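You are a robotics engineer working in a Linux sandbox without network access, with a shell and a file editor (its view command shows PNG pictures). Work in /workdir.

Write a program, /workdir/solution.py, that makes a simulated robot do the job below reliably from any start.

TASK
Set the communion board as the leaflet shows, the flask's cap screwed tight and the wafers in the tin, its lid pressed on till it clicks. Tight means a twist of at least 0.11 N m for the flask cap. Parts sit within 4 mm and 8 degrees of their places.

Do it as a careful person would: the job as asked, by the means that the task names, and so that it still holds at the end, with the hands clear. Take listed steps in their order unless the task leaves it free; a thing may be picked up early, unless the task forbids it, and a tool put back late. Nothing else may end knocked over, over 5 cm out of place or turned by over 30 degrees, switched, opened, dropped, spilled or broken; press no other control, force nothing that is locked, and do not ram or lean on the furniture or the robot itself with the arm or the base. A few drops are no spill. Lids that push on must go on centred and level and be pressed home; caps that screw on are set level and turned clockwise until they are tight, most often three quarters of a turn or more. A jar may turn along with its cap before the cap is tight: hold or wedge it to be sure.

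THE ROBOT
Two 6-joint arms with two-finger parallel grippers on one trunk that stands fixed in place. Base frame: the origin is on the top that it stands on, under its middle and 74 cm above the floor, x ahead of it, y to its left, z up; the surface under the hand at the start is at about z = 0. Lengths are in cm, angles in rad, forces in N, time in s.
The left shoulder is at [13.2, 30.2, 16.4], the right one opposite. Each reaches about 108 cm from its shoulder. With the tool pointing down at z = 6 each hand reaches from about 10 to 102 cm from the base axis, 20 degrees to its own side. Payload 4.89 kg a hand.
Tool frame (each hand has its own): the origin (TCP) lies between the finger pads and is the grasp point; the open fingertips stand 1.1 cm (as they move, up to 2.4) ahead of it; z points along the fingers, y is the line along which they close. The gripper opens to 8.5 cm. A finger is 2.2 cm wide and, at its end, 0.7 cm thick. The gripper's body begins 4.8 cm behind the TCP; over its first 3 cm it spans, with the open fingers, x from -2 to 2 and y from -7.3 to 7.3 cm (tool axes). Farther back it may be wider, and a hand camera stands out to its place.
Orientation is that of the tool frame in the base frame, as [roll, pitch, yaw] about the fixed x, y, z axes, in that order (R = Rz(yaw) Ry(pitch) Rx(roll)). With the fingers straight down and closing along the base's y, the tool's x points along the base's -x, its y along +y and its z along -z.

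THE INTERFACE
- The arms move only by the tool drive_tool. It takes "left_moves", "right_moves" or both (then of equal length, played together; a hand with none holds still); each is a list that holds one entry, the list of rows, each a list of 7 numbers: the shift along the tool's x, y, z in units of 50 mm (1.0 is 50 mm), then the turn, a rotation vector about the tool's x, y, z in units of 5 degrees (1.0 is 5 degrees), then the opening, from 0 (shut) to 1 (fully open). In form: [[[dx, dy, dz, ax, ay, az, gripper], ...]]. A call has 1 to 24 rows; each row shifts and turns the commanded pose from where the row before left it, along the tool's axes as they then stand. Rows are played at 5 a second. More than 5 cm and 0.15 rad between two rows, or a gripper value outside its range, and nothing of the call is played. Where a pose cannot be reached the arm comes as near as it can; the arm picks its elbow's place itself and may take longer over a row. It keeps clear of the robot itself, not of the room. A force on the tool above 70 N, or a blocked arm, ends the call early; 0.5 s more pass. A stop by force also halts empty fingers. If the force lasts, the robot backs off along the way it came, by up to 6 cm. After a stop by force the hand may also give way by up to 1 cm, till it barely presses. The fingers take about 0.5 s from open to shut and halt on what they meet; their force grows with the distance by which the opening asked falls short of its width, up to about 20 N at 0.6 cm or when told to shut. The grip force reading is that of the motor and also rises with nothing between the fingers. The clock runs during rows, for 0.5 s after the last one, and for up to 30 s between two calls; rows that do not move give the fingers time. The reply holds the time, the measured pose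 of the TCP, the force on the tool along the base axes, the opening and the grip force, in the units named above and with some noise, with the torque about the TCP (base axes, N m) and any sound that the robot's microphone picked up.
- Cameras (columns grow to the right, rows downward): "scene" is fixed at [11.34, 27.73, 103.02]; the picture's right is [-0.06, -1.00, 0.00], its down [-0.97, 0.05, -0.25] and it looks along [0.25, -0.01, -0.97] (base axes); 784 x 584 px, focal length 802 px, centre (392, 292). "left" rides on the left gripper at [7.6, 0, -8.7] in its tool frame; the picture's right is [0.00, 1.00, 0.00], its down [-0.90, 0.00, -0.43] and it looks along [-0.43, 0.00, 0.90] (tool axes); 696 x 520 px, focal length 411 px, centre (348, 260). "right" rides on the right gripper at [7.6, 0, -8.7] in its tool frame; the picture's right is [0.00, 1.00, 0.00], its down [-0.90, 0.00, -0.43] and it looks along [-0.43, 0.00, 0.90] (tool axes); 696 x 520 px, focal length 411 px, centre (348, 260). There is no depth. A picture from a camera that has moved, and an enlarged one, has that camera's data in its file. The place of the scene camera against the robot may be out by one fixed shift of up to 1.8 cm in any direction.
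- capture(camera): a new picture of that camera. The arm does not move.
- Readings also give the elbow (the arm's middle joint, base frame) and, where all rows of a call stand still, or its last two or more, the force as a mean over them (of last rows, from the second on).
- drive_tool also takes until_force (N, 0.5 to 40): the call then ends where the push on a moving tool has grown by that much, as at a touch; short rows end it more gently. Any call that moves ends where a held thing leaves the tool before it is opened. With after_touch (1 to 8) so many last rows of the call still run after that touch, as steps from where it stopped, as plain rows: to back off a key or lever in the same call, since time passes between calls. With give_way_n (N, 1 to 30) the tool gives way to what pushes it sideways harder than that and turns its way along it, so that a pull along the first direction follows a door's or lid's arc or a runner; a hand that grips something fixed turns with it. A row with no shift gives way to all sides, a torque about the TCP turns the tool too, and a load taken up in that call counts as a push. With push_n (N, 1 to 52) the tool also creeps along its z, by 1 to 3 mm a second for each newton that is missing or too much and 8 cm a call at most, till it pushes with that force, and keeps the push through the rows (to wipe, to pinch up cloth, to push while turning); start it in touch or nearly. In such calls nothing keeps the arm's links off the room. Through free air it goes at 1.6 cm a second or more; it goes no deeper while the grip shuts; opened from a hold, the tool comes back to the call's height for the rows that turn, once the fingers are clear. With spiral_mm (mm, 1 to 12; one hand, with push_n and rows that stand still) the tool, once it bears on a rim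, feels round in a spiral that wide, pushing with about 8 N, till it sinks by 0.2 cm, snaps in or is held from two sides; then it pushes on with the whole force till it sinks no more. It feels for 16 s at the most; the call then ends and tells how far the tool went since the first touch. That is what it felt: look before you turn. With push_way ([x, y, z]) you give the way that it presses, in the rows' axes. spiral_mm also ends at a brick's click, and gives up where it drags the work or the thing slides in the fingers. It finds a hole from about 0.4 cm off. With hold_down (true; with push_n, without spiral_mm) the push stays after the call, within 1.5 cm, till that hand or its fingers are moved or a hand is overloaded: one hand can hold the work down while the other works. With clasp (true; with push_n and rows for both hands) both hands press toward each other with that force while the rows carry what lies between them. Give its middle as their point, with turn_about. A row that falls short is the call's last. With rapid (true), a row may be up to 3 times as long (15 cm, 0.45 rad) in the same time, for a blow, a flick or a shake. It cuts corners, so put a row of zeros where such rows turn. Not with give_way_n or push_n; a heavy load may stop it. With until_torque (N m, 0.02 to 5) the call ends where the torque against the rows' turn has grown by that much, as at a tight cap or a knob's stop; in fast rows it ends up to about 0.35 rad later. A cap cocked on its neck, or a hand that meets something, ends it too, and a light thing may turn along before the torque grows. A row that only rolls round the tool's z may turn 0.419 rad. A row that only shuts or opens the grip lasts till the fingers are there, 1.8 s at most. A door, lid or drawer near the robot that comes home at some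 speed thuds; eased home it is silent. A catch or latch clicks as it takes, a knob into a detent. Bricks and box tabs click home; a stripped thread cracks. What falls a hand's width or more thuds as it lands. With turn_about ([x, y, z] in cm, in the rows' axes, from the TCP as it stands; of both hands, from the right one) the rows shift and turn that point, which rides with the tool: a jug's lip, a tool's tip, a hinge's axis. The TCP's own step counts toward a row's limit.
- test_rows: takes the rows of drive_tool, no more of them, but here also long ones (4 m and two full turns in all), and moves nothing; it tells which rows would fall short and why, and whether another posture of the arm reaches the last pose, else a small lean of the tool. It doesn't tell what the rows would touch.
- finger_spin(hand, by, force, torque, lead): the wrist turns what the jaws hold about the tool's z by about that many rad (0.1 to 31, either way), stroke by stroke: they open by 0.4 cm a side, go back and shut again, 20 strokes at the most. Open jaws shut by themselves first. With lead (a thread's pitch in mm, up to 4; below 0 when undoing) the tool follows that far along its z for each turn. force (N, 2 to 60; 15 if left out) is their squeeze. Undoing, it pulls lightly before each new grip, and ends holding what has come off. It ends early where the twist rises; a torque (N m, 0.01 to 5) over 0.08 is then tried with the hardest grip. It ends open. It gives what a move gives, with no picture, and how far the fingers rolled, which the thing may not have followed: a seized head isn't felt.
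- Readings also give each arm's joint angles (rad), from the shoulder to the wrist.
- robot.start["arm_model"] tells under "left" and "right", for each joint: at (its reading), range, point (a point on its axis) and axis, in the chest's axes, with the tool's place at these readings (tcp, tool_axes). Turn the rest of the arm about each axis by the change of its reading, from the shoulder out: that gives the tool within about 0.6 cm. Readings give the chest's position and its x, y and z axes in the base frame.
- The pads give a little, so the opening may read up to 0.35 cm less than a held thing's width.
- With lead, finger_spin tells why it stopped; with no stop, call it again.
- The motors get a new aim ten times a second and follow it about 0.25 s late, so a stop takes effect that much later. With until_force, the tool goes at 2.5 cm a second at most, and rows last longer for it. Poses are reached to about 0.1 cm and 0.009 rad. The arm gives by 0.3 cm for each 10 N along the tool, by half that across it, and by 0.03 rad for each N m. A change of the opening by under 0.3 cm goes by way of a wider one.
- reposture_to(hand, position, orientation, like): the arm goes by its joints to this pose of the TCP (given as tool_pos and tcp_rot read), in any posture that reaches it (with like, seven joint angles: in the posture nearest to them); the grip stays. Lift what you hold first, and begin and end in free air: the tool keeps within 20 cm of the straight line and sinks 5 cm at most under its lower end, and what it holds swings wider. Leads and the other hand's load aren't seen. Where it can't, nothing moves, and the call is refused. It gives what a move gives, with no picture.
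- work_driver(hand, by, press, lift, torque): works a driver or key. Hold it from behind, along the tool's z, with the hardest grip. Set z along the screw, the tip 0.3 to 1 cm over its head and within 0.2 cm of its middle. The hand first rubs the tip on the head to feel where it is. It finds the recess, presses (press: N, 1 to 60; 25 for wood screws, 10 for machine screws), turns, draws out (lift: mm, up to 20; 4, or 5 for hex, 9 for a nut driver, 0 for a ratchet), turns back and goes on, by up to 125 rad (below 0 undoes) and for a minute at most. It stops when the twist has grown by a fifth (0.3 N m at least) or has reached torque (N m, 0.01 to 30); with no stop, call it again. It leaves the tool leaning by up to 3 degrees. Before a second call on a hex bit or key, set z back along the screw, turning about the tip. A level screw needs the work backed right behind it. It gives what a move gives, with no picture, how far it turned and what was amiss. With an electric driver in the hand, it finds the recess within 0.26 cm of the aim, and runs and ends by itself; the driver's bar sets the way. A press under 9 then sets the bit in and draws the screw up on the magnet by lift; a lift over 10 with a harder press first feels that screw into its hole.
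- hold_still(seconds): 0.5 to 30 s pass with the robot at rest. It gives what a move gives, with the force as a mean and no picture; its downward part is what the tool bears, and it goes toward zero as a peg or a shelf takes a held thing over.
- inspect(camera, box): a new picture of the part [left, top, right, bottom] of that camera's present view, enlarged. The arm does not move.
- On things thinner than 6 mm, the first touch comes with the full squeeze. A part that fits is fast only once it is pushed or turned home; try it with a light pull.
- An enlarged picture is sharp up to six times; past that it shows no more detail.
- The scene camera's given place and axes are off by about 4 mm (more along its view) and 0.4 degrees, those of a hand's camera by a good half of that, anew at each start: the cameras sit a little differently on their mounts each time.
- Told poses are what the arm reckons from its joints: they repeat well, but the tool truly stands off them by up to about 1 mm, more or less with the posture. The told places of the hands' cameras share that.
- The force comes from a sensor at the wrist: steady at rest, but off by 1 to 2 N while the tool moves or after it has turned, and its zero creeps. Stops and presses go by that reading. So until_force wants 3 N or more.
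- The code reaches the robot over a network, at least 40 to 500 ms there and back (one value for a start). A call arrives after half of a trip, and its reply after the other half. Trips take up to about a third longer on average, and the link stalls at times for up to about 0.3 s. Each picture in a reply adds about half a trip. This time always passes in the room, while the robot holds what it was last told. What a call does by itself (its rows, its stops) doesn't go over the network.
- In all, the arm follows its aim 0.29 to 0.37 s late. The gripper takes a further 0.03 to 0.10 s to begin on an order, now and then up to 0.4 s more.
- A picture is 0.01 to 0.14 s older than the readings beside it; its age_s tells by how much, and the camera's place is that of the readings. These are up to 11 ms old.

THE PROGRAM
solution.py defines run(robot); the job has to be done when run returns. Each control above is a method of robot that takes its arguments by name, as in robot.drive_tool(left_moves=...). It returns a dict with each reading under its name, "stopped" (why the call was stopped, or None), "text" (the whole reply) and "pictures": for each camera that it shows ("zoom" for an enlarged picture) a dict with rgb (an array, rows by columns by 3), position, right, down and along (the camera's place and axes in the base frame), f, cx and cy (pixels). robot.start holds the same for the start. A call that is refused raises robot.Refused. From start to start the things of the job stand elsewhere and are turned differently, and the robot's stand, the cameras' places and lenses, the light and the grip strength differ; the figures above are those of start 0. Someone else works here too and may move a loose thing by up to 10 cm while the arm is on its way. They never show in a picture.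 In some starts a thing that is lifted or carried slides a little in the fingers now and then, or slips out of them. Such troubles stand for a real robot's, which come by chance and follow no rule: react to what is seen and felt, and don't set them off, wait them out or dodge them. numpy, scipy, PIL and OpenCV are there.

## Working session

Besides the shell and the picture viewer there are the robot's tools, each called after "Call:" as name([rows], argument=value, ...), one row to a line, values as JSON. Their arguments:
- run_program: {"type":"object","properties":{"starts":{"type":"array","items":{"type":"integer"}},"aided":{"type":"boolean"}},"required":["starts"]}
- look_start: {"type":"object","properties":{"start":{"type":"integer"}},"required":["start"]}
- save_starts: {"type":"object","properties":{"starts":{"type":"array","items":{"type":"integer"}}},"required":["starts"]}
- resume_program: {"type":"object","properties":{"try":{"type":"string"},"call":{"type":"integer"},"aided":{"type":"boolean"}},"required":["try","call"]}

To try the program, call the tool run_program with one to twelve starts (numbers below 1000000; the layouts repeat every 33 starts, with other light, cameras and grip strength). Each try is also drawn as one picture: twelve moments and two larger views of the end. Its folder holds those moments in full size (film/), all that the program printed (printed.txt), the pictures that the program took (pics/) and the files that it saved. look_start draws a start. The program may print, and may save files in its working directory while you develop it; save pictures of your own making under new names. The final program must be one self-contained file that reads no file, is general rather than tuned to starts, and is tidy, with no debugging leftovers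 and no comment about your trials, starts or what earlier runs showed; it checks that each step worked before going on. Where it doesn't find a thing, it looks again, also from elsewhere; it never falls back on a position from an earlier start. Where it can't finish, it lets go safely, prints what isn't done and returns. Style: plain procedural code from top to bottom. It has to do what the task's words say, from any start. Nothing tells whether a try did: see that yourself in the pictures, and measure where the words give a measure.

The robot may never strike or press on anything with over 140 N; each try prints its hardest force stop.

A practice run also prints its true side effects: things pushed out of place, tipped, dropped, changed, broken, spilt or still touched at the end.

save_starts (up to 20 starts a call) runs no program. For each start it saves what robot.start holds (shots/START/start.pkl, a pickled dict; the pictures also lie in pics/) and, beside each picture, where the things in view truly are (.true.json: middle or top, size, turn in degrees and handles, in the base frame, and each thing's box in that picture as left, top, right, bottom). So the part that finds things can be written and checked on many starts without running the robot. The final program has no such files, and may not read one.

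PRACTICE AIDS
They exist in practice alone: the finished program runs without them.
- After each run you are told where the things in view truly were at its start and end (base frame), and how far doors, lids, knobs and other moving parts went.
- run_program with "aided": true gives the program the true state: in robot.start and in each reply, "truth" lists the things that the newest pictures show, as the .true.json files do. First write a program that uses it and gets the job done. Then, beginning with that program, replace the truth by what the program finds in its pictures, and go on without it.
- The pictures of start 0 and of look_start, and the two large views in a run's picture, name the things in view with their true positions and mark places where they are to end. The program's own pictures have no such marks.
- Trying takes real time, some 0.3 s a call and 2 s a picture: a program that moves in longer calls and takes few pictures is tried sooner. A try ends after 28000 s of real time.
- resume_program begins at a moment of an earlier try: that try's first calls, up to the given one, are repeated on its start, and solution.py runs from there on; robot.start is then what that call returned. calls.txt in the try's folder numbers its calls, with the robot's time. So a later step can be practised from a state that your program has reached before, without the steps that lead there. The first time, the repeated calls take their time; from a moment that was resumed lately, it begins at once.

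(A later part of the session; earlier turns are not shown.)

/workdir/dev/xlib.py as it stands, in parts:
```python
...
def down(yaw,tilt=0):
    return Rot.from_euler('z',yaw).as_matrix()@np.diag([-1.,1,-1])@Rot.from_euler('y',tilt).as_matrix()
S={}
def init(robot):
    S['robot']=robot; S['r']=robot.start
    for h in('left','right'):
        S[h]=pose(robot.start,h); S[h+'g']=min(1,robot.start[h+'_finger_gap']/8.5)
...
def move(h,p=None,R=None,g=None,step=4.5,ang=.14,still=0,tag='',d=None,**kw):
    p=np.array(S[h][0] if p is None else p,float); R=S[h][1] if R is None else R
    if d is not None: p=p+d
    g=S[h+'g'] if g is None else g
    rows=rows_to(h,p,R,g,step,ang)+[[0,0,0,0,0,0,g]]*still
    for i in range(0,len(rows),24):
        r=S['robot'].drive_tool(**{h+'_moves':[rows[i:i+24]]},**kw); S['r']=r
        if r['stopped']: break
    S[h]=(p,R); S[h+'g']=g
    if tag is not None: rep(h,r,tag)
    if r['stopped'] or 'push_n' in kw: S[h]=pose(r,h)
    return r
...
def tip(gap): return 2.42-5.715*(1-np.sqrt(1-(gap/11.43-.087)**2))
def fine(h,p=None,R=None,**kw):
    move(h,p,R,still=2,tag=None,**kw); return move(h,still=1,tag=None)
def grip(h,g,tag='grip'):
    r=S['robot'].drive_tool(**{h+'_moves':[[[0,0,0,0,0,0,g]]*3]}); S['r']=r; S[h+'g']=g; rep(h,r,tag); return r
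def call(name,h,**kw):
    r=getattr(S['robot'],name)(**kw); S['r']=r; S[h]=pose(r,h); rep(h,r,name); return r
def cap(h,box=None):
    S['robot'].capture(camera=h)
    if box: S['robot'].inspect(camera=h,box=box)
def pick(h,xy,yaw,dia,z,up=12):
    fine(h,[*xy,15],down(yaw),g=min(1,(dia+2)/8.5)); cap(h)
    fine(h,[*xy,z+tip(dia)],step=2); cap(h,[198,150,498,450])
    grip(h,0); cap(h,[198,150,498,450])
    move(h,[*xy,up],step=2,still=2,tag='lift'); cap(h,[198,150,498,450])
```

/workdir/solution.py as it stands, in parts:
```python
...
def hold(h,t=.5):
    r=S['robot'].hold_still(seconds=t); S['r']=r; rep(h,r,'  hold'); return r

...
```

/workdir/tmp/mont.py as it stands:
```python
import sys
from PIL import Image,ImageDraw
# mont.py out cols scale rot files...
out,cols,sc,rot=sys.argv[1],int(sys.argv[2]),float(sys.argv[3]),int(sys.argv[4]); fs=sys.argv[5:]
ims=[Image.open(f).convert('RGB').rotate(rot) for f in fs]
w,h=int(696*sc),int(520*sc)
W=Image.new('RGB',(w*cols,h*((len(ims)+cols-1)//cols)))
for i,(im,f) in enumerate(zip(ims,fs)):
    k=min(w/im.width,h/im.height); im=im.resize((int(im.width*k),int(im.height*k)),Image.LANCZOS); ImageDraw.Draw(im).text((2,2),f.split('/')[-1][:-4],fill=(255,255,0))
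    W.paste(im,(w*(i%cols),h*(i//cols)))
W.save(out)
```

```bash
cd /workdir; sed -e 's/drive_tool//; s/\[33.., 23.., ...\], //g' runs/007_start0/printed.txt | cut -c1-230 | sed -n 3,34p | paste - - | cut -c1-330
```

```text
    [('flask', 118.0, 0), ('k cap', -5.0, 0)]	 137.8 r [33.6  23.51 10.48] yaw 0.76 F [-1.1, 0.4, 7.3] T [-0.1, -0.01, 0.03] g 2.69 19.9 
    [('flask', 116.0, 0), ('k cap', -105.0, 1)]	 140.7 r [33.59 23.52 10.47] yaw 0.41 F [-1.5, -0.8, 8.0] T [-0.23, -0.02, 0.04] g 2.69 19.7 
    [('flask', 115.0, 1), ('k cap', -125.0, 1)]	 143.7 r [33.59 23.54 10.45] yaw 0.06 F [-1.7, -0.5, 7.6] T [-0.3, -0.08, 0.07] g 2.69 19.4 
    [('flask', 115.0, 1), ('k cap', -145.0, 1)]	 146.6 r [33.62 23.54 10.43] yaw -0.28 F [-2.4, -0.6, 9.4] T [-0.24, -0.09, 0.04] g 2.69 19.3 
    [('flask', 115.0, 1), ('k cap', -165.0, 1)]	 149.6 r [33.6  23.54 10.42] yaw -0.63 F [-1.1, 1.7, 7.3] T [-0.31, -0.06, 0.07] g 2.69 20.6 
    [('flask', 114.0, 0), ('k cap', 175.0, 1)]	 152.1 r [33.61 23.54 10.41] yaw -0.86 F [-1.0, 1.7, 7.2] T [-0.27, -0.11, 0.06] g 2.69 19.8 
    [('board', [30.6, 14.3, 1.2], -90.0, 0), ('flask', 114.0, 1), ('k cap', 162.0, 1)]	 154.6 r [33.63 23.49 10.41] yaw -1.07 F [-0.4, 2.5, 6.8] T [-0.16, -0.04, 0.09] g 2.69 20.0 
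    [('board', [30.6, 14.3, 1.2], -90.0, 0), ('flask', 113.0, 1), ('k cap', 150.0, 1)]	 157.2 r [33.63 23.35 10.41] yaw -1.29 F [-0.6, 2.7, 6.8] T [-0.23, -0.04, 0.08] g 2.69 19.4 
    [('board', [30.6, 14.3, 1.2], -90.0, 0), ('flask', 113.0, 1), ('k cap', 137.0, 1)]	 159.7 r [33.64 23.31 10.4 ] yaw -1.51 F [-0.9, 2.5, 6.5] T [-0.22, -0.05, 0.1] g 2.69 19.7 
    [('board', [30.6, 14.3, 1.2], -90.0, 0), ('flask', 113.0, 2), ('k cap', 125.0, 2)]	 162.3 r [33.62 23.26 10.4 ] yaw -1.73 F [-0.7, 3.6, 6.0] T [-0.14, -0.03, 0.08] g 2.69 19.8 
    [('board', [30.6, 14.3, 1.2], -90.0, 0), ('flask', 112.0, 2), ('k cap', 113.0, 2)]	 164.9 r [33.59 23.18 10.41] yaw -1.94 F [-0.6, 3.8, 6.2] T [-0.16, -0.03, 0.11] g 2.69 19.8 
    [('board', [30.6, 14.3, 1.2], -90.0, 0), ('flask', 112.0, 2), ('k cap', 100.0, 2)]	 167.4 r [33.72 23.06 10.41] yaw -2.09 F [-3.3, 4.6, 6.7] T [-0.1, 0.12, 0.09] g 2.71 19.6 
    [('board', [30.6, 14.3, 1.2], -90.0, 0), ('flask', 112.0, 3), ('k cap', 92.0, 3)]	 169.9 r [34.06 22.65 10.39] yaw -2.10 F [-5.5, 5.4, 6.4] T [-0.05, 0.29, 0.1] g 2.76 19.8 
    [('board', [30.6, 14.3, 1.2], -90.0, 0), ('flask', 111.0, 8), ('k cap', [34.0, 22.7, 8.7], 92.0, 8)]	  hold 171.5 r [34.08 22.63 10.39] yaw -2.10 F [-4.9, 4.9, 6.6] T [-0.04, 0.36, 0.1] g 2.76 19.0 
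grip 173.7 r [34.08 22.63 10.4 ] yaw -2.10 F [0.0, 0.9, -2.0] T [-0.23, -0.06, 0.08] g 4.27 1.0 	    [('flask', 113.0, 1), ('k cap', 93.0, 1)]
grip 184.0 r [34.21 22.32 15.85] yaw -2.10 F [0.1, 1.6, -1.6] T [-0.32, -0.09, 0.1] g 0.0 15.4 	lift 185.9 r [34.21 22.32 15.85] yaw -2.10 F [0.5, 1.6, -1.5] T [-0.33, -0.04, 0.09] g 0.0 15.2 {'right hand out of reach, approached as far as the arm can': 'row 1 (row 1: joint 6 at its end (1 is at the shoulder); short by 1.3 c
```

```bash
cd /workdir; grep -n " 149.6 s" runs/007_start0/calls.txt; cat dev/xlib.py - > solution.py <<'E'
def tr(robot,r):
    t={t['name']:t for t in robot.capture(camera='right')['truth']}
    a,b=t['juice flask'],t['flask cap']
    print(r['time_s'],'z',r['right_tool_pos'][2],'q6',r['right_joint angles'][6],'F',r['right_ft_force'],'Tz',r['right_torque'][2],'flask',a['yaw'],a['tilt'],'rel',(b['yaw']-a['yaw'])%360,b['centre'][2],r['stopped'],[k for k in r if 'sound' in k or 'heard' in k])
def run(robot):
    init(robot)
    h='right'
    p=np.array([33.6,23.55,10.42])
    for k in range(2):
        grip(h,.5)
        move(h,p,down(0),tag=None); move(h,p,down(2),tag=None); fine(h,p,down(3.8)); grip(h,0)
        for i in range(14):
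            r=robot.drive_tool(right_moves=[[[0,0,0,0,0,.75,0]]*6],push_n=10); S['r']=r; tr(robot,r)
        p[2]=r['right_tool_pos'][2]
    grip(h,.5)
    move(h,p,down(0),tag=None); fine(h,p,down(2))
    r=call('finger_spin',h,hand=h,by=3,torque=.15,lead=2.5); tr(robot,r)
E
```

```text
98:98 149.6 s drive_tool
```

Call:
resume_program(try="007_start0", call=98, aided=true)

```text
start 0: the program ran to its end; ended at 273 s after 74 calls; force stops 0; side effects: none; picture: runs/008_start0/film.png
truly, at the start (base frame, cm): communion board middle [30.6, 14.3, 1.2], turned -90.0 degrees; communion cup middle [40.6, 32.3, 1.9], turned 28.0 degrees; communion cup middle [43.1, 15.0, 1.9], turned 11.0 degrees; communion cup middle [43.1, 25.2, 1.9], turned 177.0 degrees; communion cup middle [48.5, 9.3, 1.9], turned -108.0 degrees; juice flask middle [18.3, 16.6, 3.9], turned 123.0 degrees; wafer pack middle [48.6, 23.7, 1.7], turned 170.0 degrees; footed plate middle [39.6, 53.4, 1.7], turned 134.0 degrees; brass cross middle [42.5, 45.8, 5.3], turned 171.0 degrees; flask cap middle [40.4, 39.2, 0.8], turned -156.0 degrees; tin lid middle [30.7, 36.4, 0.9], turned 15.0 degrees; ink cartridge middle [41.5, -7.2, 5.0], turned -90.0 degrees; ink cartridge middle [41.5, -12.8, 5.0], turned -90.0 degrees; cartridge block middle [41.5, -10.0, 1.4], turned -90.0 degrees; marker leaflet middle [61.9, -18.0, 13.3], turned -90.0 degrees; communion leaflet middle [61.9, 25.5, 13.3], turned -90.0 degrees
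truly, at the end (base frame, cm): communion board middle [30.6, 14.3, 1.2], turned -90.0 degrees; communion cup middle [40.6, 32.3, 1.9], turned 28.0 degrees; communion cup middle [43.1, 15.0, 1.9], turned 11.0 degrees; communion cup middle [43.1, 25.2, 1.9], turned 177.0 degrees; communion cup middle [48.5, 9.3, 1.9], turned -108.0 degrees; juice flask middle [33.6, 23.6, 4.7], turned -63.0 degrees; bread tin middle [10.0, 24.3, 1.5], turned 25.0 degrees; wafer pack middle [48.6, 23.7, 1.7], turned 170.0 degrees; footed plate middle [39.6, 53.4, 1.7], turned 134.0 degrees; brass cross middle [42.5, 45.8, 5.3], turned 171.0 degrees; flask cap middle [33.6, 23.6, 8.2], turned 95.0 degrees; tin lid middle [30.7, 36.4, 0.9], turned 15.0 degrees; communion leaflet middle [61.9, 25.5, 13.3], turned -90.0 degrees; ink cartridge middle [41.5, -7.2, 5.0], turned -90.0 degrees; filling stand middle [29.0, -9.0, 1.9], turned -90.0 degrees; cartridge block middle [41.5, -10.0, 1.4], turned -90.0 degrees
 F [-1.8, -1.9, 10.8] Tz 0.03 flask 112.0 1 rel 288.0 8.5 None []
181.9 z 10.34 q6 -0.07 F [-1.5, -1.9, 10.3] Tz 0.04 flask 112.0 0 rel 265.0 8.5 None []
184.4 z 10.32 q6 0.323 F [-2.2, -1.7, 10.3] Tz 0.03 flask 112.0 0 rel 243.0 8.5 None []
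186.9 z 10.31 q6 0.717 F [-1.9, -1.4, 9.4] Tz 0.05 flask 111.0 1 rel 221.0 8.5 None []
189.4 z 10.29 q6 1.107 F [-2.1, -1.8, 9.6] Tz 0.06 flask 111.0 0 rel 199.0 8.4 None []
192.0 z 10.24 q6 1.506 F [-2.0, -1.8, 9.3] Tz 0.07 flask 111.0 0 rel 176.0 8.4 None []
194.5 z 10.23 q6 1.897 F [-1.6, -0.6, 9.5] Tz 0.08 flask 111.0 0 rel 153.0 8.4 None []
197.0 z 10.21 q6 2.288 F [-1.5, -1.3, 9.3] Tz 0.09 flask 111.0 0 rel 131.0 8.4 None []
199.6 z 10.21 q6 2.681 F [-2.1, -1.6, 9.5] Tz 0.1 flask 110.0 0 rel 109.0 8.4 None []
grip 202.2 r [33.63 23.6  10.22] yaw -1.70 F [-0.1, 0.9, -1.1] T [-0.23, -0.11, 0.05] g 4.25 0.0 
grip 216.6 r [33.63 23.54 10.22] yaw -2.49 F [-0.3, 0.5, -0.3] T [-0.05, -0.01, 0.0] g 2.69 19.9 
218.7 z 10.15 q6 -2.426 F [-1.2, -2.0, 10.2] Tz -0.01 flask 108.0 1 rel 90.0 8.4 None []
221.2 z 10.12 q6 -2.033 F [-1.6, -2.7, 10.3] Tz 0.01 flask 108.0 1 rel 68.0 8.4 None []
223.7 z 10.1 q6 -1.639 F [-1.8, -2.2, 10.6] Tz 0.0 flask 108.0 0 rel 45.0 8.4 None []
226.3 z 10.09 q6 -1.248 F [-1.7, -2.7, 10.4] Tz 0.03 flask 107.0 1 rel 24.0 8.3 None []
228.8 z 10.08 q6 -0.857 F [-1.9, -2.1, 10.6] Tz 0.04 flask 107.0 1 rel 2.0 8.3 None []
231.4 z 10.06 q6 -0.461 F [-2.2, -2.8, 9.9] Tz 0.01 flask 107.0 1 rel 339.0 8.3 None []
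233.9 z 10.04 q6 -0.068 F [-1.6, -2.6, 9.7] Tz 0.03 flask 107.0 1 rel 317.0 8.3 None []
236.4 z 10.03 q6 0.321 F [-1.6, -1.9, 10.2] Tz 0.04 flask 107.0 1 rel 294.0 8.3 None []
239.0 z 10.01 q6 0.714 F [-1.8, -2.0, 9.5] Tz 0.05 flask 106.0 1 rel 273.0 8.3 None []
241.5 z 9.98 q6 1.11 F [-1.8, -1.7, 9.4] Tz 0.07 flask 106.0 1 rel 250.0 8.3 None []
244.1 z 9.95 q6 1.503 F [-2.0, -0.1, 8.5] Tz 0.07 flask 106.0 1 rel 228.0 8.3 None []
246.6 z 9.92 q6 1.895 F [-2.0, -1.2, 9.6] Tz 0.08 flask 105.0 0 rel 207.0 8.2 None []
249.1 z 9.9 q6 2.285 F [-1.6, 0.6, 9.1] Tz 0.1 flask 105.0 0 rel 184.0 8.2 None []
251.6 z 9.89 q6 2.679 F [-2.2, 0.5, 10.3] Tz 0.1 flask 104.0 0 rel 163.0 8.2 None []
grip 254.1 r [33.67 23.63  9.9 ] yaw -1.70 F [-0.1, 1.2, -1.5] T [-0.25, -0.09, 0.06] g 4.32 0.0 
finger_spin 272.6 r [33.64 23.56  9.87] yaw -1.00 F [-0.1, 1.1, -1.5] T [-0.24, -0.1, 0.05] g 4.13 0.0 {'fingers rolled': 3.002, 'strokes': 2}
272.6 z 9.87 q6 1.981 F [-0.1, 1.1, -1.5] Tz 0.05 flask -63.0 0 rel 158.0 8.2 None []
```

```bash
cd /workdir; tail -3 runs/008_start0/calls.txt; python3 - <<'E'
s=open('solution.py').read()
a=s.index("    p=np.array([33.6,23.55,10.42])")
s=s[:a]+'''    p=np.array([33.62,23.57,10.1])
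    move(h,p,down(2),tag=None); fine(h,p,down(3.8)); grip(h,0)
    for i in range(26):
        r=robot.drive_tool(right_moves=[[[0,0,0,0,0,.4,0]]*6],push_n=10 if i<18 else 13); S['r']=r; tr(robot,r)
    grip(h,.5)
'''
open('solution.py','w').write(s)
E
```

```text
170 263.3 s drive_tool
171 272.6 s finger_spin
172 272.9 s capture
```

Call:
resume_program(try="008_start0", call=171, aided=true)

```text
start 0: the program ran to its end; ended at 353 s after 57 calls; force stops 0; side effects: none; picture: runs/009_start0/film.png
truly, at the start (base frame, cm): communion board middle [30.6, 14.3, 1.2], turned -90.0 degrees; communion cup middle [40.6, 32.3, 1.9], turned 28.0 degrees; communion cup middle [43.1, 15.0, 1.9], turned 11.0 degrees; communion cup middle [43.1, 25.2, 1.9], turned 177.0 degrees; communion cup middle [48.5, 9.3, 1.9], turned -108.0 degrees; juice flask middle [18.3, 16.6, 3.9], turned 123.0 degrees; wafer pack middle [48.6, 23.7, 1.7], turned 170.0 degrees; footed plate middle [39.6, 53.4, 1.7], turned 134.0 degrees; brass cross middle [42.5, 45.8, 5.3], turned 171.0 degrees; flask cap middle [40.4, 39.2, 0.8], turned -156.0 degrees; tin lid middle [30.7, 36.4, 0.9], turned 15.0 degrees; ink cartridge middle [41.5, -7.2, 5.0], turned -90.0 degrees; ink cartridge middle [41.5, -12.8, 5.0], turned -90.0 degrees; cartridge block middle [41.5, -10.0, 1.4], turned -90.0 degrees; marker leaflet middle [61.9, -18.0, 13.3], turned -90.0 degrees; communion leaflet middle [61.9, 25.5, 13.3], turned -90.0 degrees
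truly, at the end (base frame, cm): communion board middle [30.6, 14.4, 1.2], turned -90.0 degrees; communion cup middle [40.6, 32.3, 1.9], turned 28.0 degrees; communion cup middle [43.1, 15.0, 1.9], turned 11.0 degrees; communion cup middle [43.1, 25.2, 1.9], turned 177.0 degrees; communion cup middle [48.5, 9.3, 1.9], turned -108.0 degrees; juice flask middle [33.7, 23.6, 4.7], turned 27.0 degrees; bread tin middle [10.0, 24.3, 1.5], turned 25.0 degrees; wafer pack middle [48.6, 23.7, 1.7], turned 170.0 degrees; footed plate middle [39.6, 53.4, 1.7], turned 134.0 degrees; brass cross middle [42.5, 45.8, 5.3], turned 171.0 degrees; flask cap middle [33.7, 23.6, 8.2], turned 162.0 degrees; tin lid middle [30.7, 36.4, 0.9], turned 15.0 degrees; communion leaflet middle [61.9, 25.5, 13.3], turned -90.0 degrees; ink cartridge middle [41.5, -7.2, 5.0], turned -90.0 degrees; filling stand middle [29.0, -9.0, 1.9], turned -90.0 degrees; cartridge block middle [41.5, -10.0, 1.4], turned -90.0 degrees
grip 284.9 r [33.67 23.57 10.13] yaw -2.48 F [0.5, -0.1, 0.0] T [-0.03, 0.06, -0.03] g 2.69 20.1 
287.2 z 10.09 q6 -2.615 F [-0.8, -0.2, 9.3] Tz 0.06 flask -67.0 0 rel 151.0 8.2 None []
289.8 z 10.07 q6 -2.403 F [-1.0, -2.6, 10.2] Tz 0.04 flask -77.0 0 rel 150.0 8.2 None []
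292.5 z 10.04 q6 -2.196 F [-0.3, 0.2, 9.6] Tz 0.05 flask -88.0 0 rel 149.0 8.2 None []
295.0 z 9.97 q6 -1.984 F [-1.1, -1.8, 10.3] Tz 0.06 flask -98.0 0 rel 150.0 8.2 None []
297.6 z 9.84 q6 -1.773 F [-0.5, -2.4, 7.8] Tz 0.04 flask -102.0 0 rel 150.0 8.2 None []
300.1 z 9.78 q6 -1.569 F [-1.1, -3.5, 10.7] Tz 0.08 flask -108.0 0 rel 148.0 8.2 None []
302.6 z 9.78 q6 -1.356 F [-1.3, -2.5, 11.1] Tz 0.09 flask -118.0 0 rel 146.0 8.2 None []
305.1 z 9.79 q6 -1.147 F [-0.8, -4.5, 8.6] Tz 0.09 flask -130.0 1 rel 146.0 8.2 None []
307.6 z 9.78 q6 -0.942 F [-1.0, -2.9, 10.1] Tz 0.14 flask -141.0 1 rel 145.0 8.2 None []
310.1 z 9.79 q6 -0.733 F [-1.1, -3.0, 10.3] Tz 0.08 flask -153.0 1 rel 145.0 8.2 None []
312.7 z 9.78 q6 -0.52 F [-1.5, -2.7, 10.1] Tz 0.08 flask -165.0 1 rel 145.0 8.2 None []
315.2 z 9.78 q6 -0.312 F [-2.8, -2.5, 10.7] Tz 0.16 flask -177.0 1 rel 145.0 8.2 None []
317.7 z 9.78 q6 -0.099 F [-1.5, -2.2, 10.3] Tz 0.07 flask 172.0 1 rel 144.0 8.2 None []
320.3 z 9.78 q6 0.108 F [-2.9, -2.9, 11.0] Tz 0.15 flask 160.0 1 rel 145.0 8.2 None []
322.8 z 9.8 q6 0.321 F [-1.7, -1.9, 9.6] Tz 0.13 flask 148.0 2 rel 144.0 8.2 None []
325.3 z 9.8 q6 0.524 F [-2.1, -0.7, 9.7] Tz 0.1 flask 137.0 1 rel 144.0 8.2 None []
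327.9 z 9.8 q6 0.738 F [-0.8, -0.4, 9.7] Tz 0.11 flask 126.0 2 rel 143.0 8.2 None []
330.4 z 9.79 q6 0.946 F [-1.6, -1.2, 9.5] Tz 0.11 flask 114.0 1 rel 143.0 8.2 None []
332.9 z 9.77 q6 1.155 F [-2.3, -0.5, 13.1] Tz 0.17 flask 107.0 1 rel 138.0 8.2 None []
335.4 z 9.76 q6 1.368 F [-2.7, -0.1, 10.6] Tz 0.14 flask 97.0 1 rel 136.0 8.2 None []
337.9 z 9.71 q6 1.571 F [-4.2, -0.3, 14.0] Tz 0.19 flask 87.0 1 rel 135.0 8.2 None []
340.5 z 9.69 q6 1.784 F [-2.0, 0.9, 12.5] Tz 0.14 flask 75.0 0 rel 135.0 8.2 None []
343.0 z 9.69 q6 1.993 F [-1.7, 1.4, 12.8] Tz 0.14 flask 63.0 0 rel 135.0 8.2 None []
345.5 z 9.69 q6 2.203 F [-1.0, 0.2, 13.0] Tz 0.12 flask 51.0 0 rel 135.0 8.2 None []
348.0 z 9.71 q6 2.414 F [-1.6, 0.8, 13.2] Tz 0.15 flask 39.0 0 rel 135.0 8.2 None []
350.6 z 9.71 q6 2.625 F [-1.0, 2.0, 12.6] Tz 0.12 flask 27.0 0 rel 135.0 8.2 None []
grip 353.1 r [33.69 23.7   9.72] yaw -1.64 F [-0.2, 1.0, -1.7] T [-0.24, -0.13, 0.05] g 4.25 0.1
```

```bash
cd /workdir; python3 - <<'E'
s=open('solution.py').read()
a=s.index("    p=np.array([33.62,23.57,10.1])")
s=s[:a]+'''    p=np.array([33.62,23.57,12.2])
    move(h,p,tag=None)
    move(h,p,down(2),tag=None); fine(h,p,down(2.5),g=1.1/8.5)
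    move(h,d=[0,0,-2],step=.1,until_force=3,tag='touch'); hold(h,1)
    g=1.1/8.5
    for f in (20,32,45):
        r=robot.drive_tool(right_moves=[[[0,0,0,0,0,0,g]]*6],push_n=f); S['r']=r; tr(robot,r)
        for i in range(7):
            r=robot.drive_tool(right_moves=[[[0,0,0,0,0,.3,g]]*6],push_n=f); S['r']=r; tr(robot,r)
    print(r['text'][-400:])
    for i in range(3): hold(h)
    r=move(h,d=[0,0,2],step=.3,still=2); tr(robot,r)
    for i in range(3): hold(h)
'''
open('solution.py','w').write(s)
E
```

```text
(no output)
```

Call:
resume_program(try="008_start0", call=171, aided=true)

```text
start 0: the program ran to its end; ended at 360 s after 62 calls; force stops 0; side effects: cm cap is still touched; picture: runs/010_start0/film.png
truly, at the start (base frame, cm): communion board middle [30.6, 14.3, 1.2], turned -90.0 degrees; communion cup middle [40.6, 32.3, 1.9], turned 28.0 degrees; communion cup middle [43.1, 15.0, 1.9], turned 11.0 degrees; communion cup middle [43.1, 25.2, 1.9], turned 177.0 degrees; communion cup middle [48.5, 9.3, 1.9], turned -108.0 degrees; juice flask middle [18.3, 16.6, 3.9], turned 123.0 degrees; wafer pack middle [48.6, 23.7, 1.7], turned 170.0 degrees; footed plate middle [39.6, 53.4, 1.7], turned 134.0 degrees; brass cross middle [42.5, 45.8, 5.3], turned 171.0 degrees; flask cap middle [40.4, 39.2, 0.8], turned -156.0 degrees; tin lid middle [30.7, 36.4, 0.9], turned 15.0 degrees; ink cartridge middle [41.5, -7.2, 5.0], turned -90.0 degrees; ink cartridge middle [41.5, -12.8, 5.0], turned -90.0 degrees; cartridge block middle [41.5, -10.0, 1.4], turned -90.0 degrees; marker leaflet middle [61.9, -18.0, 13.3], turned -90.0 degrees; communion leaflet middle [61.9, 25.5, 13.3], turned -90.0 degrees
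truly, at the end (base frame, cm): communion board middle [30.6, 14.4, 1.2], turned -90.0 degrees; communion cup middle [40.6, 32.3, 1.9], turned 28.0 degrees; communion cup middle [43.1, 15.0, 1.9], turned 11.0 degrees; communion cup middle [43.1, 25.2, 1.9], turned 177.0 degrees; communion cup middle [48.5, 9.3, 1.9], turned -108.0 degrees; juice flask middle [33.4, 23.6, 4.7], turned -124.0 degrees; bread tin middle [10.0, 24.3, 1.5], turned 25.0 degrees; wafer pack middle [48.6, 23.7, 1.7], turned 170.0 degrees; footed plate middle [39.6, 53.4, 1.7], turned 134.0 degrees; brass cross middle [42.5, 45.8, 5.3], turned 171.0 degrees; flask cap middle [33.4, 23.6, 8.2], turned 11.0 degrees; tin lid middle [30.7, 36.4, 0.9], turned 15.0 degrees; communion leaflet middle [61.9, 25.5, 13.3], turned -90.0 degrees; ink cartridge middle [41.5, -7.2, 5.0], turned -90.0 degrees; filling stand middle [29.0, -9.0, 1.9], turned -90.0 degrees; cartridge block middle [41.5, -10.0, 1.4], turned -90.0 degrees
sk -86.0 0 rel 135.0 8.2 None []
317.7 z 11.32 q6 0.045 F [1.9, -4.0, 31.1] Tz 0.14 flask -89.0 0 rel 135.0 8.2 None []
320.5 z 11.32 q6 0.202 F [2.7, -3.3, 30.9] Tz 0.17 flask -92.0 0 rel 135.0 8.2 None []
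323.0 z 11.32 q6 0.358 F [3.6, -4.1, 30.7] Tz 0.19 flask -95.0 0 rel 135.0 8.2 None []
325.5 z 11.31 q6 0.518 F [4.9, -4.6, 33.0] Tz 0.15 flask -98.0 1 rel 135.0 8.2 None []
328.1 z 11.32 q6 0.668 F [4.2, -4.7, 32.9] Tz 0.16 flask -101.0 1 rel 135.0 8.2 None []
330.6 z 11.29 q6 0.672 F [4.4, -5.6, 45.0] Tz 0.09 flask -101.0 1 rel 135.0 8.2 None []
333.1 z 11.32 q6 0.824 F [4.6, -6.7, 44.5] Tz 0.25 flask -104.0 1 rel 135.0 8.2 None []
335.6 z 11.32 q6 0.986 F [5.6, -8.8, 44.1] Tz 0.31 flask -107.0 1 rel 135.0 8.2 None []
338.1 z 11.31 q6 1.14 F [6.9, -7.7, 44.7] Tz 0.28 flask -110.0 1 rel 135.0 8.2 None []
340.6 z 11.31 q6 1.297 F [8.2, -8.2, 44.3] Tz 0.27 flask -113.0 1 rel 135.0 8.2 None []
343.1 z 11.32 q6 1.454 F [6.2, -10.1, 45.2] Tz 0.28 flask -115.0 2 rel 135.0 8.2 None []
346.3 z 11.22 q6 1.613 F [7.2, -8.0, 44.2] Tz 0.14 flask -116.0 2 rel 135.0 8.2 None []
348.8 z 11.15 q6 1.772 F [5.8, -7.1, 43.8] Tz 0.2 flask -118.0 2 rel 135.0 8.2 None []
.351]
right_ft_force: [5.8, -7.1, 43.8]
right_torque: [-0.45, -0.21, 0.2]
right_finger_gap: 1.87
right_grasp_force: 9.4
right_joint angles: [0.981, 0.604, 0.0, 1.395, 2.014, 1.581, 1.772]
right_elbow: [18.8, -21.58, 51.41]
right joints allow a turn about the tool's z of: [1.222, -4.712]
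chest position: [-0.0, 0.01, 16.4]
chest axes: [[1.0, 0.0, 0.0005], [0.0, 1.0, 0.0004], [-0.0005, -0.0004, 1.0]]
  hold 350.5 r [34.14 23.66 11.15] yaw -0.79 F [5.7, -6.9, 44.2] T [-0.47, -0.24, 0.14] g 1.87 9.2 
  hold 351.7 r [34.15 23.66 11.15] yaw -0.79 F [5.8, -6.9, 43.8] T [-0.44, -0.24, 0.14] g 1.87 9.2 
  hold 353.0 r [34.15 23.66 11.15] yaw -0.79 F [5.8, -6.7, 43.6] T [-0.43, -0.25, 0.12] g 1.87 8.8 
 356.0 r [33.78 23.77 11.2 ] yaw -2.07 F [3.3, 0.7, 23.1] T [-0.26, -0.21, 0.19] g 1.37 3.0 {'right hand out of reach, approached as far as the arm can': 'row 10 (row 10: joint 6 at its end (1 is at the shoulder); short by 0.1 cm and 0.07 rad)'}
356.0 z 11.2 q6 3.054 F [3.3, 0.7, 23.1] Tz 0.19 flask -123.0 0 rel 134.0 8.2 None []
  hold 357.7 r [33.78 23.77 11.19] yaw -2.07 F [3.3, 0.7, 23.0] T [-0.26, -0.21, 0.12] g 1.37 2.8 
  hold 359.0 r [33.78 23.77 11.19] yaw -2.07 F [3.3, 0.4, 23.1] T [-0.21, -0.2, 0.12] g 1.37 3.0 
  hold 360.3 r [33.78 23.77 11.19] yaw -2.07 F [3.2, 0.5, 23.4] T [-0.22, -0.2, 0.12] g 1.37 2.6
```

```bash
cd /workdir; head -14 runs/010_start0/printed.txt | cut -c1-130
```

```text
touch 285.7 r [33.61 23.67 11.43] yaw 2.50 F [0.7, 0.3, 0.2] T [-0.08, 0.13, -0.01] g 1.13 0.6 {'stopped': "stopped in row 12 (rig
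  hold 287.5 r [33.61 23.67 11.43] yaw 2.50 F [0.6, 0.3, -0.2] T [-0.08, 0.12, -0.01] g 1.13 0.1 
289.6 z 11.36 q6 -1.522 F [-2.1, -1.9, 20.5] Tz 0.0 flask -63.0 1 rel 158.0 8.2 None []
292.2 z 11.36 q6 -1.37 F [-2.0, -0.6, 19.4] Tz 0.06 flask -65.0 1 rel 152.0 8.2 None []
294.7 z 11.36 q6 -1.21 F [-1.0, -2.7, 19.9] Tz 0.08 flask -67.0 0 rel 146.0 8.2 None []
297.2 z 11.35 q6 -1.054 F [-1.3, -2.0, 20.0] Tz 0.07 flask -70.0 0 rel 144.0 8.2 None []
299.8 z 11.35 q6 -0.899 F [-0.6, -2.3, 21.1] Tz 0.09 flask -73.0 0 rel 143.0 8.2 None []
302.2 z 11.34 q6 -0.738 F [0.1, -1.9, 19.8] Tz 0.09 flask -76.0 0 rel 142.0 8.2 None []
304.8 z 11.33 q6 -0.588 F [1.8, -2.5, 20.7] Tz 0.09 flask -78.0 0 rel 142.0 8.2 None []
307.3 z 11.35 q6 -0.429 F [2.3, -2.5, 19.3] Tz 0.08 flask -81.0 0 rel 142.0 8.2 None []
309.8 z 11.33 q6 -0.426 F [1.4, -4.2, 31.5] Tz 0.05 flask -81.0 0 rel 142.0 8.2 None []
312.3 z 11.33 q6 -0.274 F [0.4, -4.9, 31.5] Tz 0.12 flask -83.0 0 rel 136.0 8.2 None []
315.1 z 11.33 q6 -0.113 F [1.1, -4.1, 30.6] Tz 0.17 flask -86.0 0 rel 135.0 8.2 None []
317.7 z 11.32 q6 0.045 F [1.9, -4.0, 31.1] Tz 0.14 flask -89.0 0 rel 135.0 8.2 None []
```

```bash
cd /workdir; cat dev/xlib.py - > solution.py <<'E'
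def B(u,v): return np.array([30.6+v,14.35-u])
def tr(robot,*names):
    r=robot.capture(camera='right')
    print('   ',[(t['name'][-5:],t['centre'],t['yaw'],t['tilt']) for t in r['truth'] if t['name'] in names])
def put(robot,h,xy,yaw,dia,z,top,name,depth=3.5,rel=True):
    fine(h,[*xy,max(15,z+8)],down(yaw)); cap(h)
    fine(h,[*xy,z+tip(dia)+top+.6]); cap(h,[198,150,498,450])
    move(h,d=[0,0,-depth],step=.15,until_force=4,tag='insert'); tr(robot,name)
    if rel:
        grip(h,min(1,(dia+1.2)/8.5),tag='open'); move(h,d=[0,0,6],step=2,still=2,tag=None); cap(h,[198,100,498,400]); tr(robot,name)
        move(h,[*xy,max(15,z+8)],tag=None)
def run(robot):
    init(robot)
    h='right'
    p=np.array([33.62,23.57,15])
    move(h,p,tag=None)
    move(h,p,down(1),tag=None)
    pick(h,[10,24.3],1.57,5.1,1.7,up=15)
    put(robot,h,B(8.8,3),.5,5.1,1.7,2.4,'bread tin')
    pick(h,[48.6,23.7],0,3.5,2.6,up=15)
    put(robot,h,B(8.8,3),.5,3.5,2.6,4,'wafer pack',depth=4.5)
    pick(h,[30.7,36.4],1.57,5.3,.4,up=15)
    put(robot,h,B(8.8,3),.5,5.3,.4,4.6,'tin lid',rel=False)
    for f in (6,10):
        call('drive_tool',h,right_moves=[[[0,0,0,0,0,0,0]]*6],push_n=f); tr(robot,'tin lid')
    grip(h,.8); move(h,d=[0,0,3],step=2,still=2,tag=None); cap(h,[198,100,498,400]); tr(robot,'tin lid')
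    grip(h,.3)
    move(h,d=[0,0,-3],step=.15,until_force=4,tag='touch')
    for f in (15,22,30,40):
        call('drive_tool',h,right_moves=[[[0,0,0,0,0,0,.3]]*6],push_n=f); tr(robot,'tin lid')
    move(h,d=[0,0,5],step=2,still=2,tag=None); cap(h,[198,100,498,400]); tr(robot,'tin lid')
    move(h,d=[0,0,5],tag=None)
    pick(h,[43.1,15],0,3.1,2.3,up=15)
    put(robot,h,B(8.4,-4.2),0,3.1,2.3,2.4,'communion cup')
E
```

```text
(no output)
```

Call:
resume_program(try="008_start0", call=171, aided=true)

```text
start 0: the program ran to its end; ended at 437 s after 132 calls; force stops 0; side effects: none; picture: runs/011_start0/film.png
truly, at the start (base frame, cm): communion board middle [30.6, 14.3, 1.2], turned -90.0 degrees; communion cup middle [40.6, 32.3, 1.9], turned 28.0 degrees; communion cup middle [43.1, 15.0, 1.9], turned 11.0 degrees; communion cup middle [43.1, 25.2, 1.9], turned 177.0 degrees; communion cup middle [48.5, 9.3, 1.9], turned -108.0 degrees; juice flask middle [18.3, 16.6, 3.9], turned 123.0 degrees; wafer pack middle [48.6, 23.7, 1.7], turned 170.0 degrees; footed plate middle [39.6, 53.4, 1.7], turned 134.0 degrees; brass cross middle [42.5, 45.8, 5.3], turned 171.0 degrees; flask cap middle [40.4, 39.2, 0.8], turned -156.0 degrees; tin lid middle [30.7, 36.4, 0.9], turned 15.0 degrees; ink cartridge middle [41.5, -7.2, 5.0], turned -90.0 degrees; ink cartridge middle [41.5, -12.8, 5.0], turned -90.0 degrees; cartridge block middle [41.5, -10.0, 1.4], turned -90.0 degrees; marker leaflet middle [61.9, -18.0, 13.3], turned -90.0 degrees; communion leaflet middle [61.9, 25.5, 13.3], turned -90.0 degrees
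truly, at the end (base frame, cm): communion board middle [30.6, 14.3, 1.2], turned -90.0 degrees; communion cup middle [40.6, 32.3, 1.9], turned 28.0 degrees; communion cup middle [26.4, 6.0, 2.7], turned 11.0 degrees; communion cup middle [43.1, 25.2, 1.9], turned 177.0 degrees; communion cup middle [48.5, 9.3, 1.9], turned -108.0 degrees; juice flask middle [33.6, 23.6, 4.7], turned -63.0 degrees; bread tin middle [33.7, 5.6, 2.3], turned -43.0 degrees; footed plate middle [39.6, 53.4, 1.7], turned 134.0 degrees; brass cross middle [42.5, 45.8, 5.3], turned 171.0 degrees; flask cap middle [33.6, 23.6, 8.2], turned 95.0 degrees; tin lid middle [33.7, 5.7, 4.2], turned -47.0 degrees; filling stand middle [29.0, -9.0, 1.9], turned -90.0 degrees; ink cartridge middle [41.5, -7.2, 5.0], turned -90.0 degrees; cartridge block middle [41.5, -10.0, 1.4], turned -90.0 degrees; ink cartridge middle [41.5, -12.8, 5.0], turned -90.0 degrees; marker tip middle [39.0, -22.0, 2.8], turned 90.0 degrees
[-0.5, -0.7, 0.2] T [0.14, -0.05, -0.02] g 5.23 19.5 
lift 360.1 r [30.72 36.32 15.01] yaw 1.57 F [0.1, -0.1, -0.5] T [0.05, 0.03, -0.03] g 5.23 19.8 
insert 373.5 r [33.6   5.6   5.73] yaw 0.50 F [0.6, 0.6, 0.7] T [-0.06, 0.09, 0.0] g 5.23 19.9 {'stopped': "stopped in row 16 (right hand): the force on the tool changed by as much as was asked"}
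    [('n lid', [33.6, 5.6, 4.2], -46.0, 0)]
drive_tool 376.1 r [33.62  5.63  5.72] yaw 0.50 F [-0.5, -0.3, 4.8] T [-0.07, 0.02, 0.0] g 5.23 19.6 
    [('n lid', [33.6, 5.7, 4.2], -46.0, 0)]
drive_tool 378.6 r [33.63  5.65  5.59] yaw 0.50 F [0.6, -1.8, 9.6] T [0.0, -0.01, 0.02] g 5.23 19.9 
    [('n lid', [33.6, 5.7, 4.2], -47.0, 0)]
grip 381.1 r [33.63  5.64  5.6 ] yaw 0.50 F [0.2, 0.1, -0.3] T [-0.03, 0.02, -0.01] g 6.84 0.1 {'heard': 'snap'}
    [('n lid', [33.6, 5.7, 4.2], -47.0, 0)]
grip 385.7 r [33.65  5.66  8.17] yaw 0.50 F [0.6, -0.1, -0.4] T [0.03, 0.09, -0.02] g 2.59 0.0 
touch 388.1 r [33.65  5.66  7.47] yaw 0.50 F [0.1, 0.1, 0.9] T [-0.03, 0.03, 0.0] g 2.59 0.0 {'stopped': "stopped in row 8 (right hand): the force on the tool changed by as much as was asked"}
drive_tool 390.9 r [33.72  5.7   7.45] yaw 0.50 F [-1.1, -0.1, 13.1] T [-0.07, -0.03, 0.01] g 2.52 0.2 
    [('n lid', [33.7, 5.7, 4.2], -48.0, 0)]
drive_tool 393.4 r [33.72  5.74  7.4 ] yaw 0.50 F [-2.3, -2.1, 23.1] T [-0.18, 0.07, -0.01] g 2.69 2.8 
    [('n lid', [33.7, 5.7, 4.2], -47.0, 0)]
drive_tool 396.0 r [33.73  5.75  7.38] yaw 0.50 F [-3.5, -1.3, 30.3] T [-0.18, -0.03, 0.02] g 2.69 4.0 
    [('n lid', [33.7, 5.7, 4.2], -47.0, 0)]
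drive_tool 399.2 r [33.74  5.78  7.36] yaw 0.50 F [-6.1, -4.6, 41.0] T [-0.39, -0.01, -0.03] g 2.71 5.9 
    [('n lid', [33.7, 5.7, 4.2], -47.0, 0)]
    [('n lid', [33.7, 5.7, 4.2], -47.0, 0)]
grip 413.6 r [43.11 14.97  4.67] yaw 0.00 F [-0.4, 0.3, 0.3] T [-0.07, -0.07, 0.02] g 3.17 19.6 
lift 417.1 r [43.06 14.99 14.95] yaw 0.00 F [-0.4, 0.2, -0.7] T [-0.05, -0.06, 0.0] g 3.17 20.1 
insert 430.0 r [26.44  5.95  5.47] yaw -0.00 F [-0.4, -0.2, 0.5] T [0.06, -0.08, 0.01] g 3.17 19.9 {'stopped': "stopped in row 17 (right hand): the force on the tool changed by as much as was asked"}
    [('n cup', [40.6, 32.3, 1.9], 28.0, 0), ('n cup', [26.4, 6.0, 2.7], 11.0, 0), ('n cup', [48.5, 9.3, 1.9], -108.0, 0)]
open 432.3 r [26.44  5.95  5.47] yaw -0.00 F [-0.1, -0.2, 0.1] T [0.01, -0.03, 0.01] g 4.32 0.0 
    [('n cup', [40.6, 32.3, 1.9], 28.0, 0), ('n cup', [26.4, 6.0, 2.7], 11.0, 0), ('n cup', [48.5, 9.3, 1.9], -108.0, 0)]
```

```bash
cd /workdir; head -13 runs/011_start0/printed.txt | cut -c1-125; grep -c heard runs/0*/printed.txt; P=runs/011_start0/pics; L=($(ls $P/*zoom.png)); echo ${#L[@]}; python3 tmp/mont.py tmp/a.png 4 0.7 0 ${L[1]} ${L[3]} ${L[4]} ${L[6]} ${L[8]} ${L[9]} ${L[11]} ${L[13]} ${L[14]} ${L[17]} ${L[19]} ${L[20]}
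```

```text
grip 288.5 r [ 9.99 24.37  3.71] yaw 1.58 F [0.6, 0.5, -0.1] T [-0.08, 0.08, 0.0] g 5.11 19.4 
lift 291.7 r [ 9.98 24.31 15.  ] yaw 1.57 F [0.8, 0.8, -1.5] T [-0.13, 0.07, -0.02] g 5.11 20.1 
insert 303.5 r [33.6   5.59  5.93] yaw 0.50 F [0.8, -0.2, -0.1] T [0.02, -0.03, -0.01] g 5.11 21.0 {'stopped': "stopped in ro
    [('d tin', [33.5, 5.6, 3.7], -37.0, 1)]
open 305.7 r [33.56  5.5   5.93] yaw 0.50 F [-0.1, -0.3, -0.5] T [0.05, 0.0, -0.01] g 6.31 0.1 
    [('d tin', [33.6, 5.6, 2.3], -43.0, 0)]
grip 320.9 r [48.64 23.7   4.88] yaw -0.00 F [-0.6, 0.5, 0.0] T [-0.08, -0.09, 0.01] g 3.36 19.2 
lift 324.3 r [48.6  23.69 15.07] yaw -0.00 F [-0.8, 0.1, -0.7] T [-0.01, -0.13, -0.01] g 3.36 19.0 
insert 338.9 r [33.6   5.57  6.12] yaw 0.50 F [0.1, -0.1, 0.4] T [0.02, 0.01, 0.03] g 3.36 19.3 {'stopped': "stopped in row 2
    [(' pack', [33.6, 5.6, 2.9], -162.0, 0)]
open 340.9 r [33.6   5.56  6.12] yaw 0.50 F [-0.2, -0.3, -0.2] T [0.04, -0.04, 0.03] g 4.8 0.0 
    [(' pack', [33.6, 5.6, 2.9], -162.0, 0)]
grip 356.6 r [30.65 36.43  2.41] yaw 1.57 F [-0.5, -0.7, 0.2] T [0.14, -0.05, -0.02] g 5.23 19.5 
runs/003_start0/printed.txt:0
runs/004_start0/printed.txt:0
runs/005_start0/printed.txt:0
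runs/006_start0/printed.txt:0
runs/007_start0/printed.txt:0
runs/008_start0/printed.txt:0
runs/009_start0/printed.txt:0
runs/010_start0/printed.txt:0
runs/011_start0/printed.txt:1
21
```

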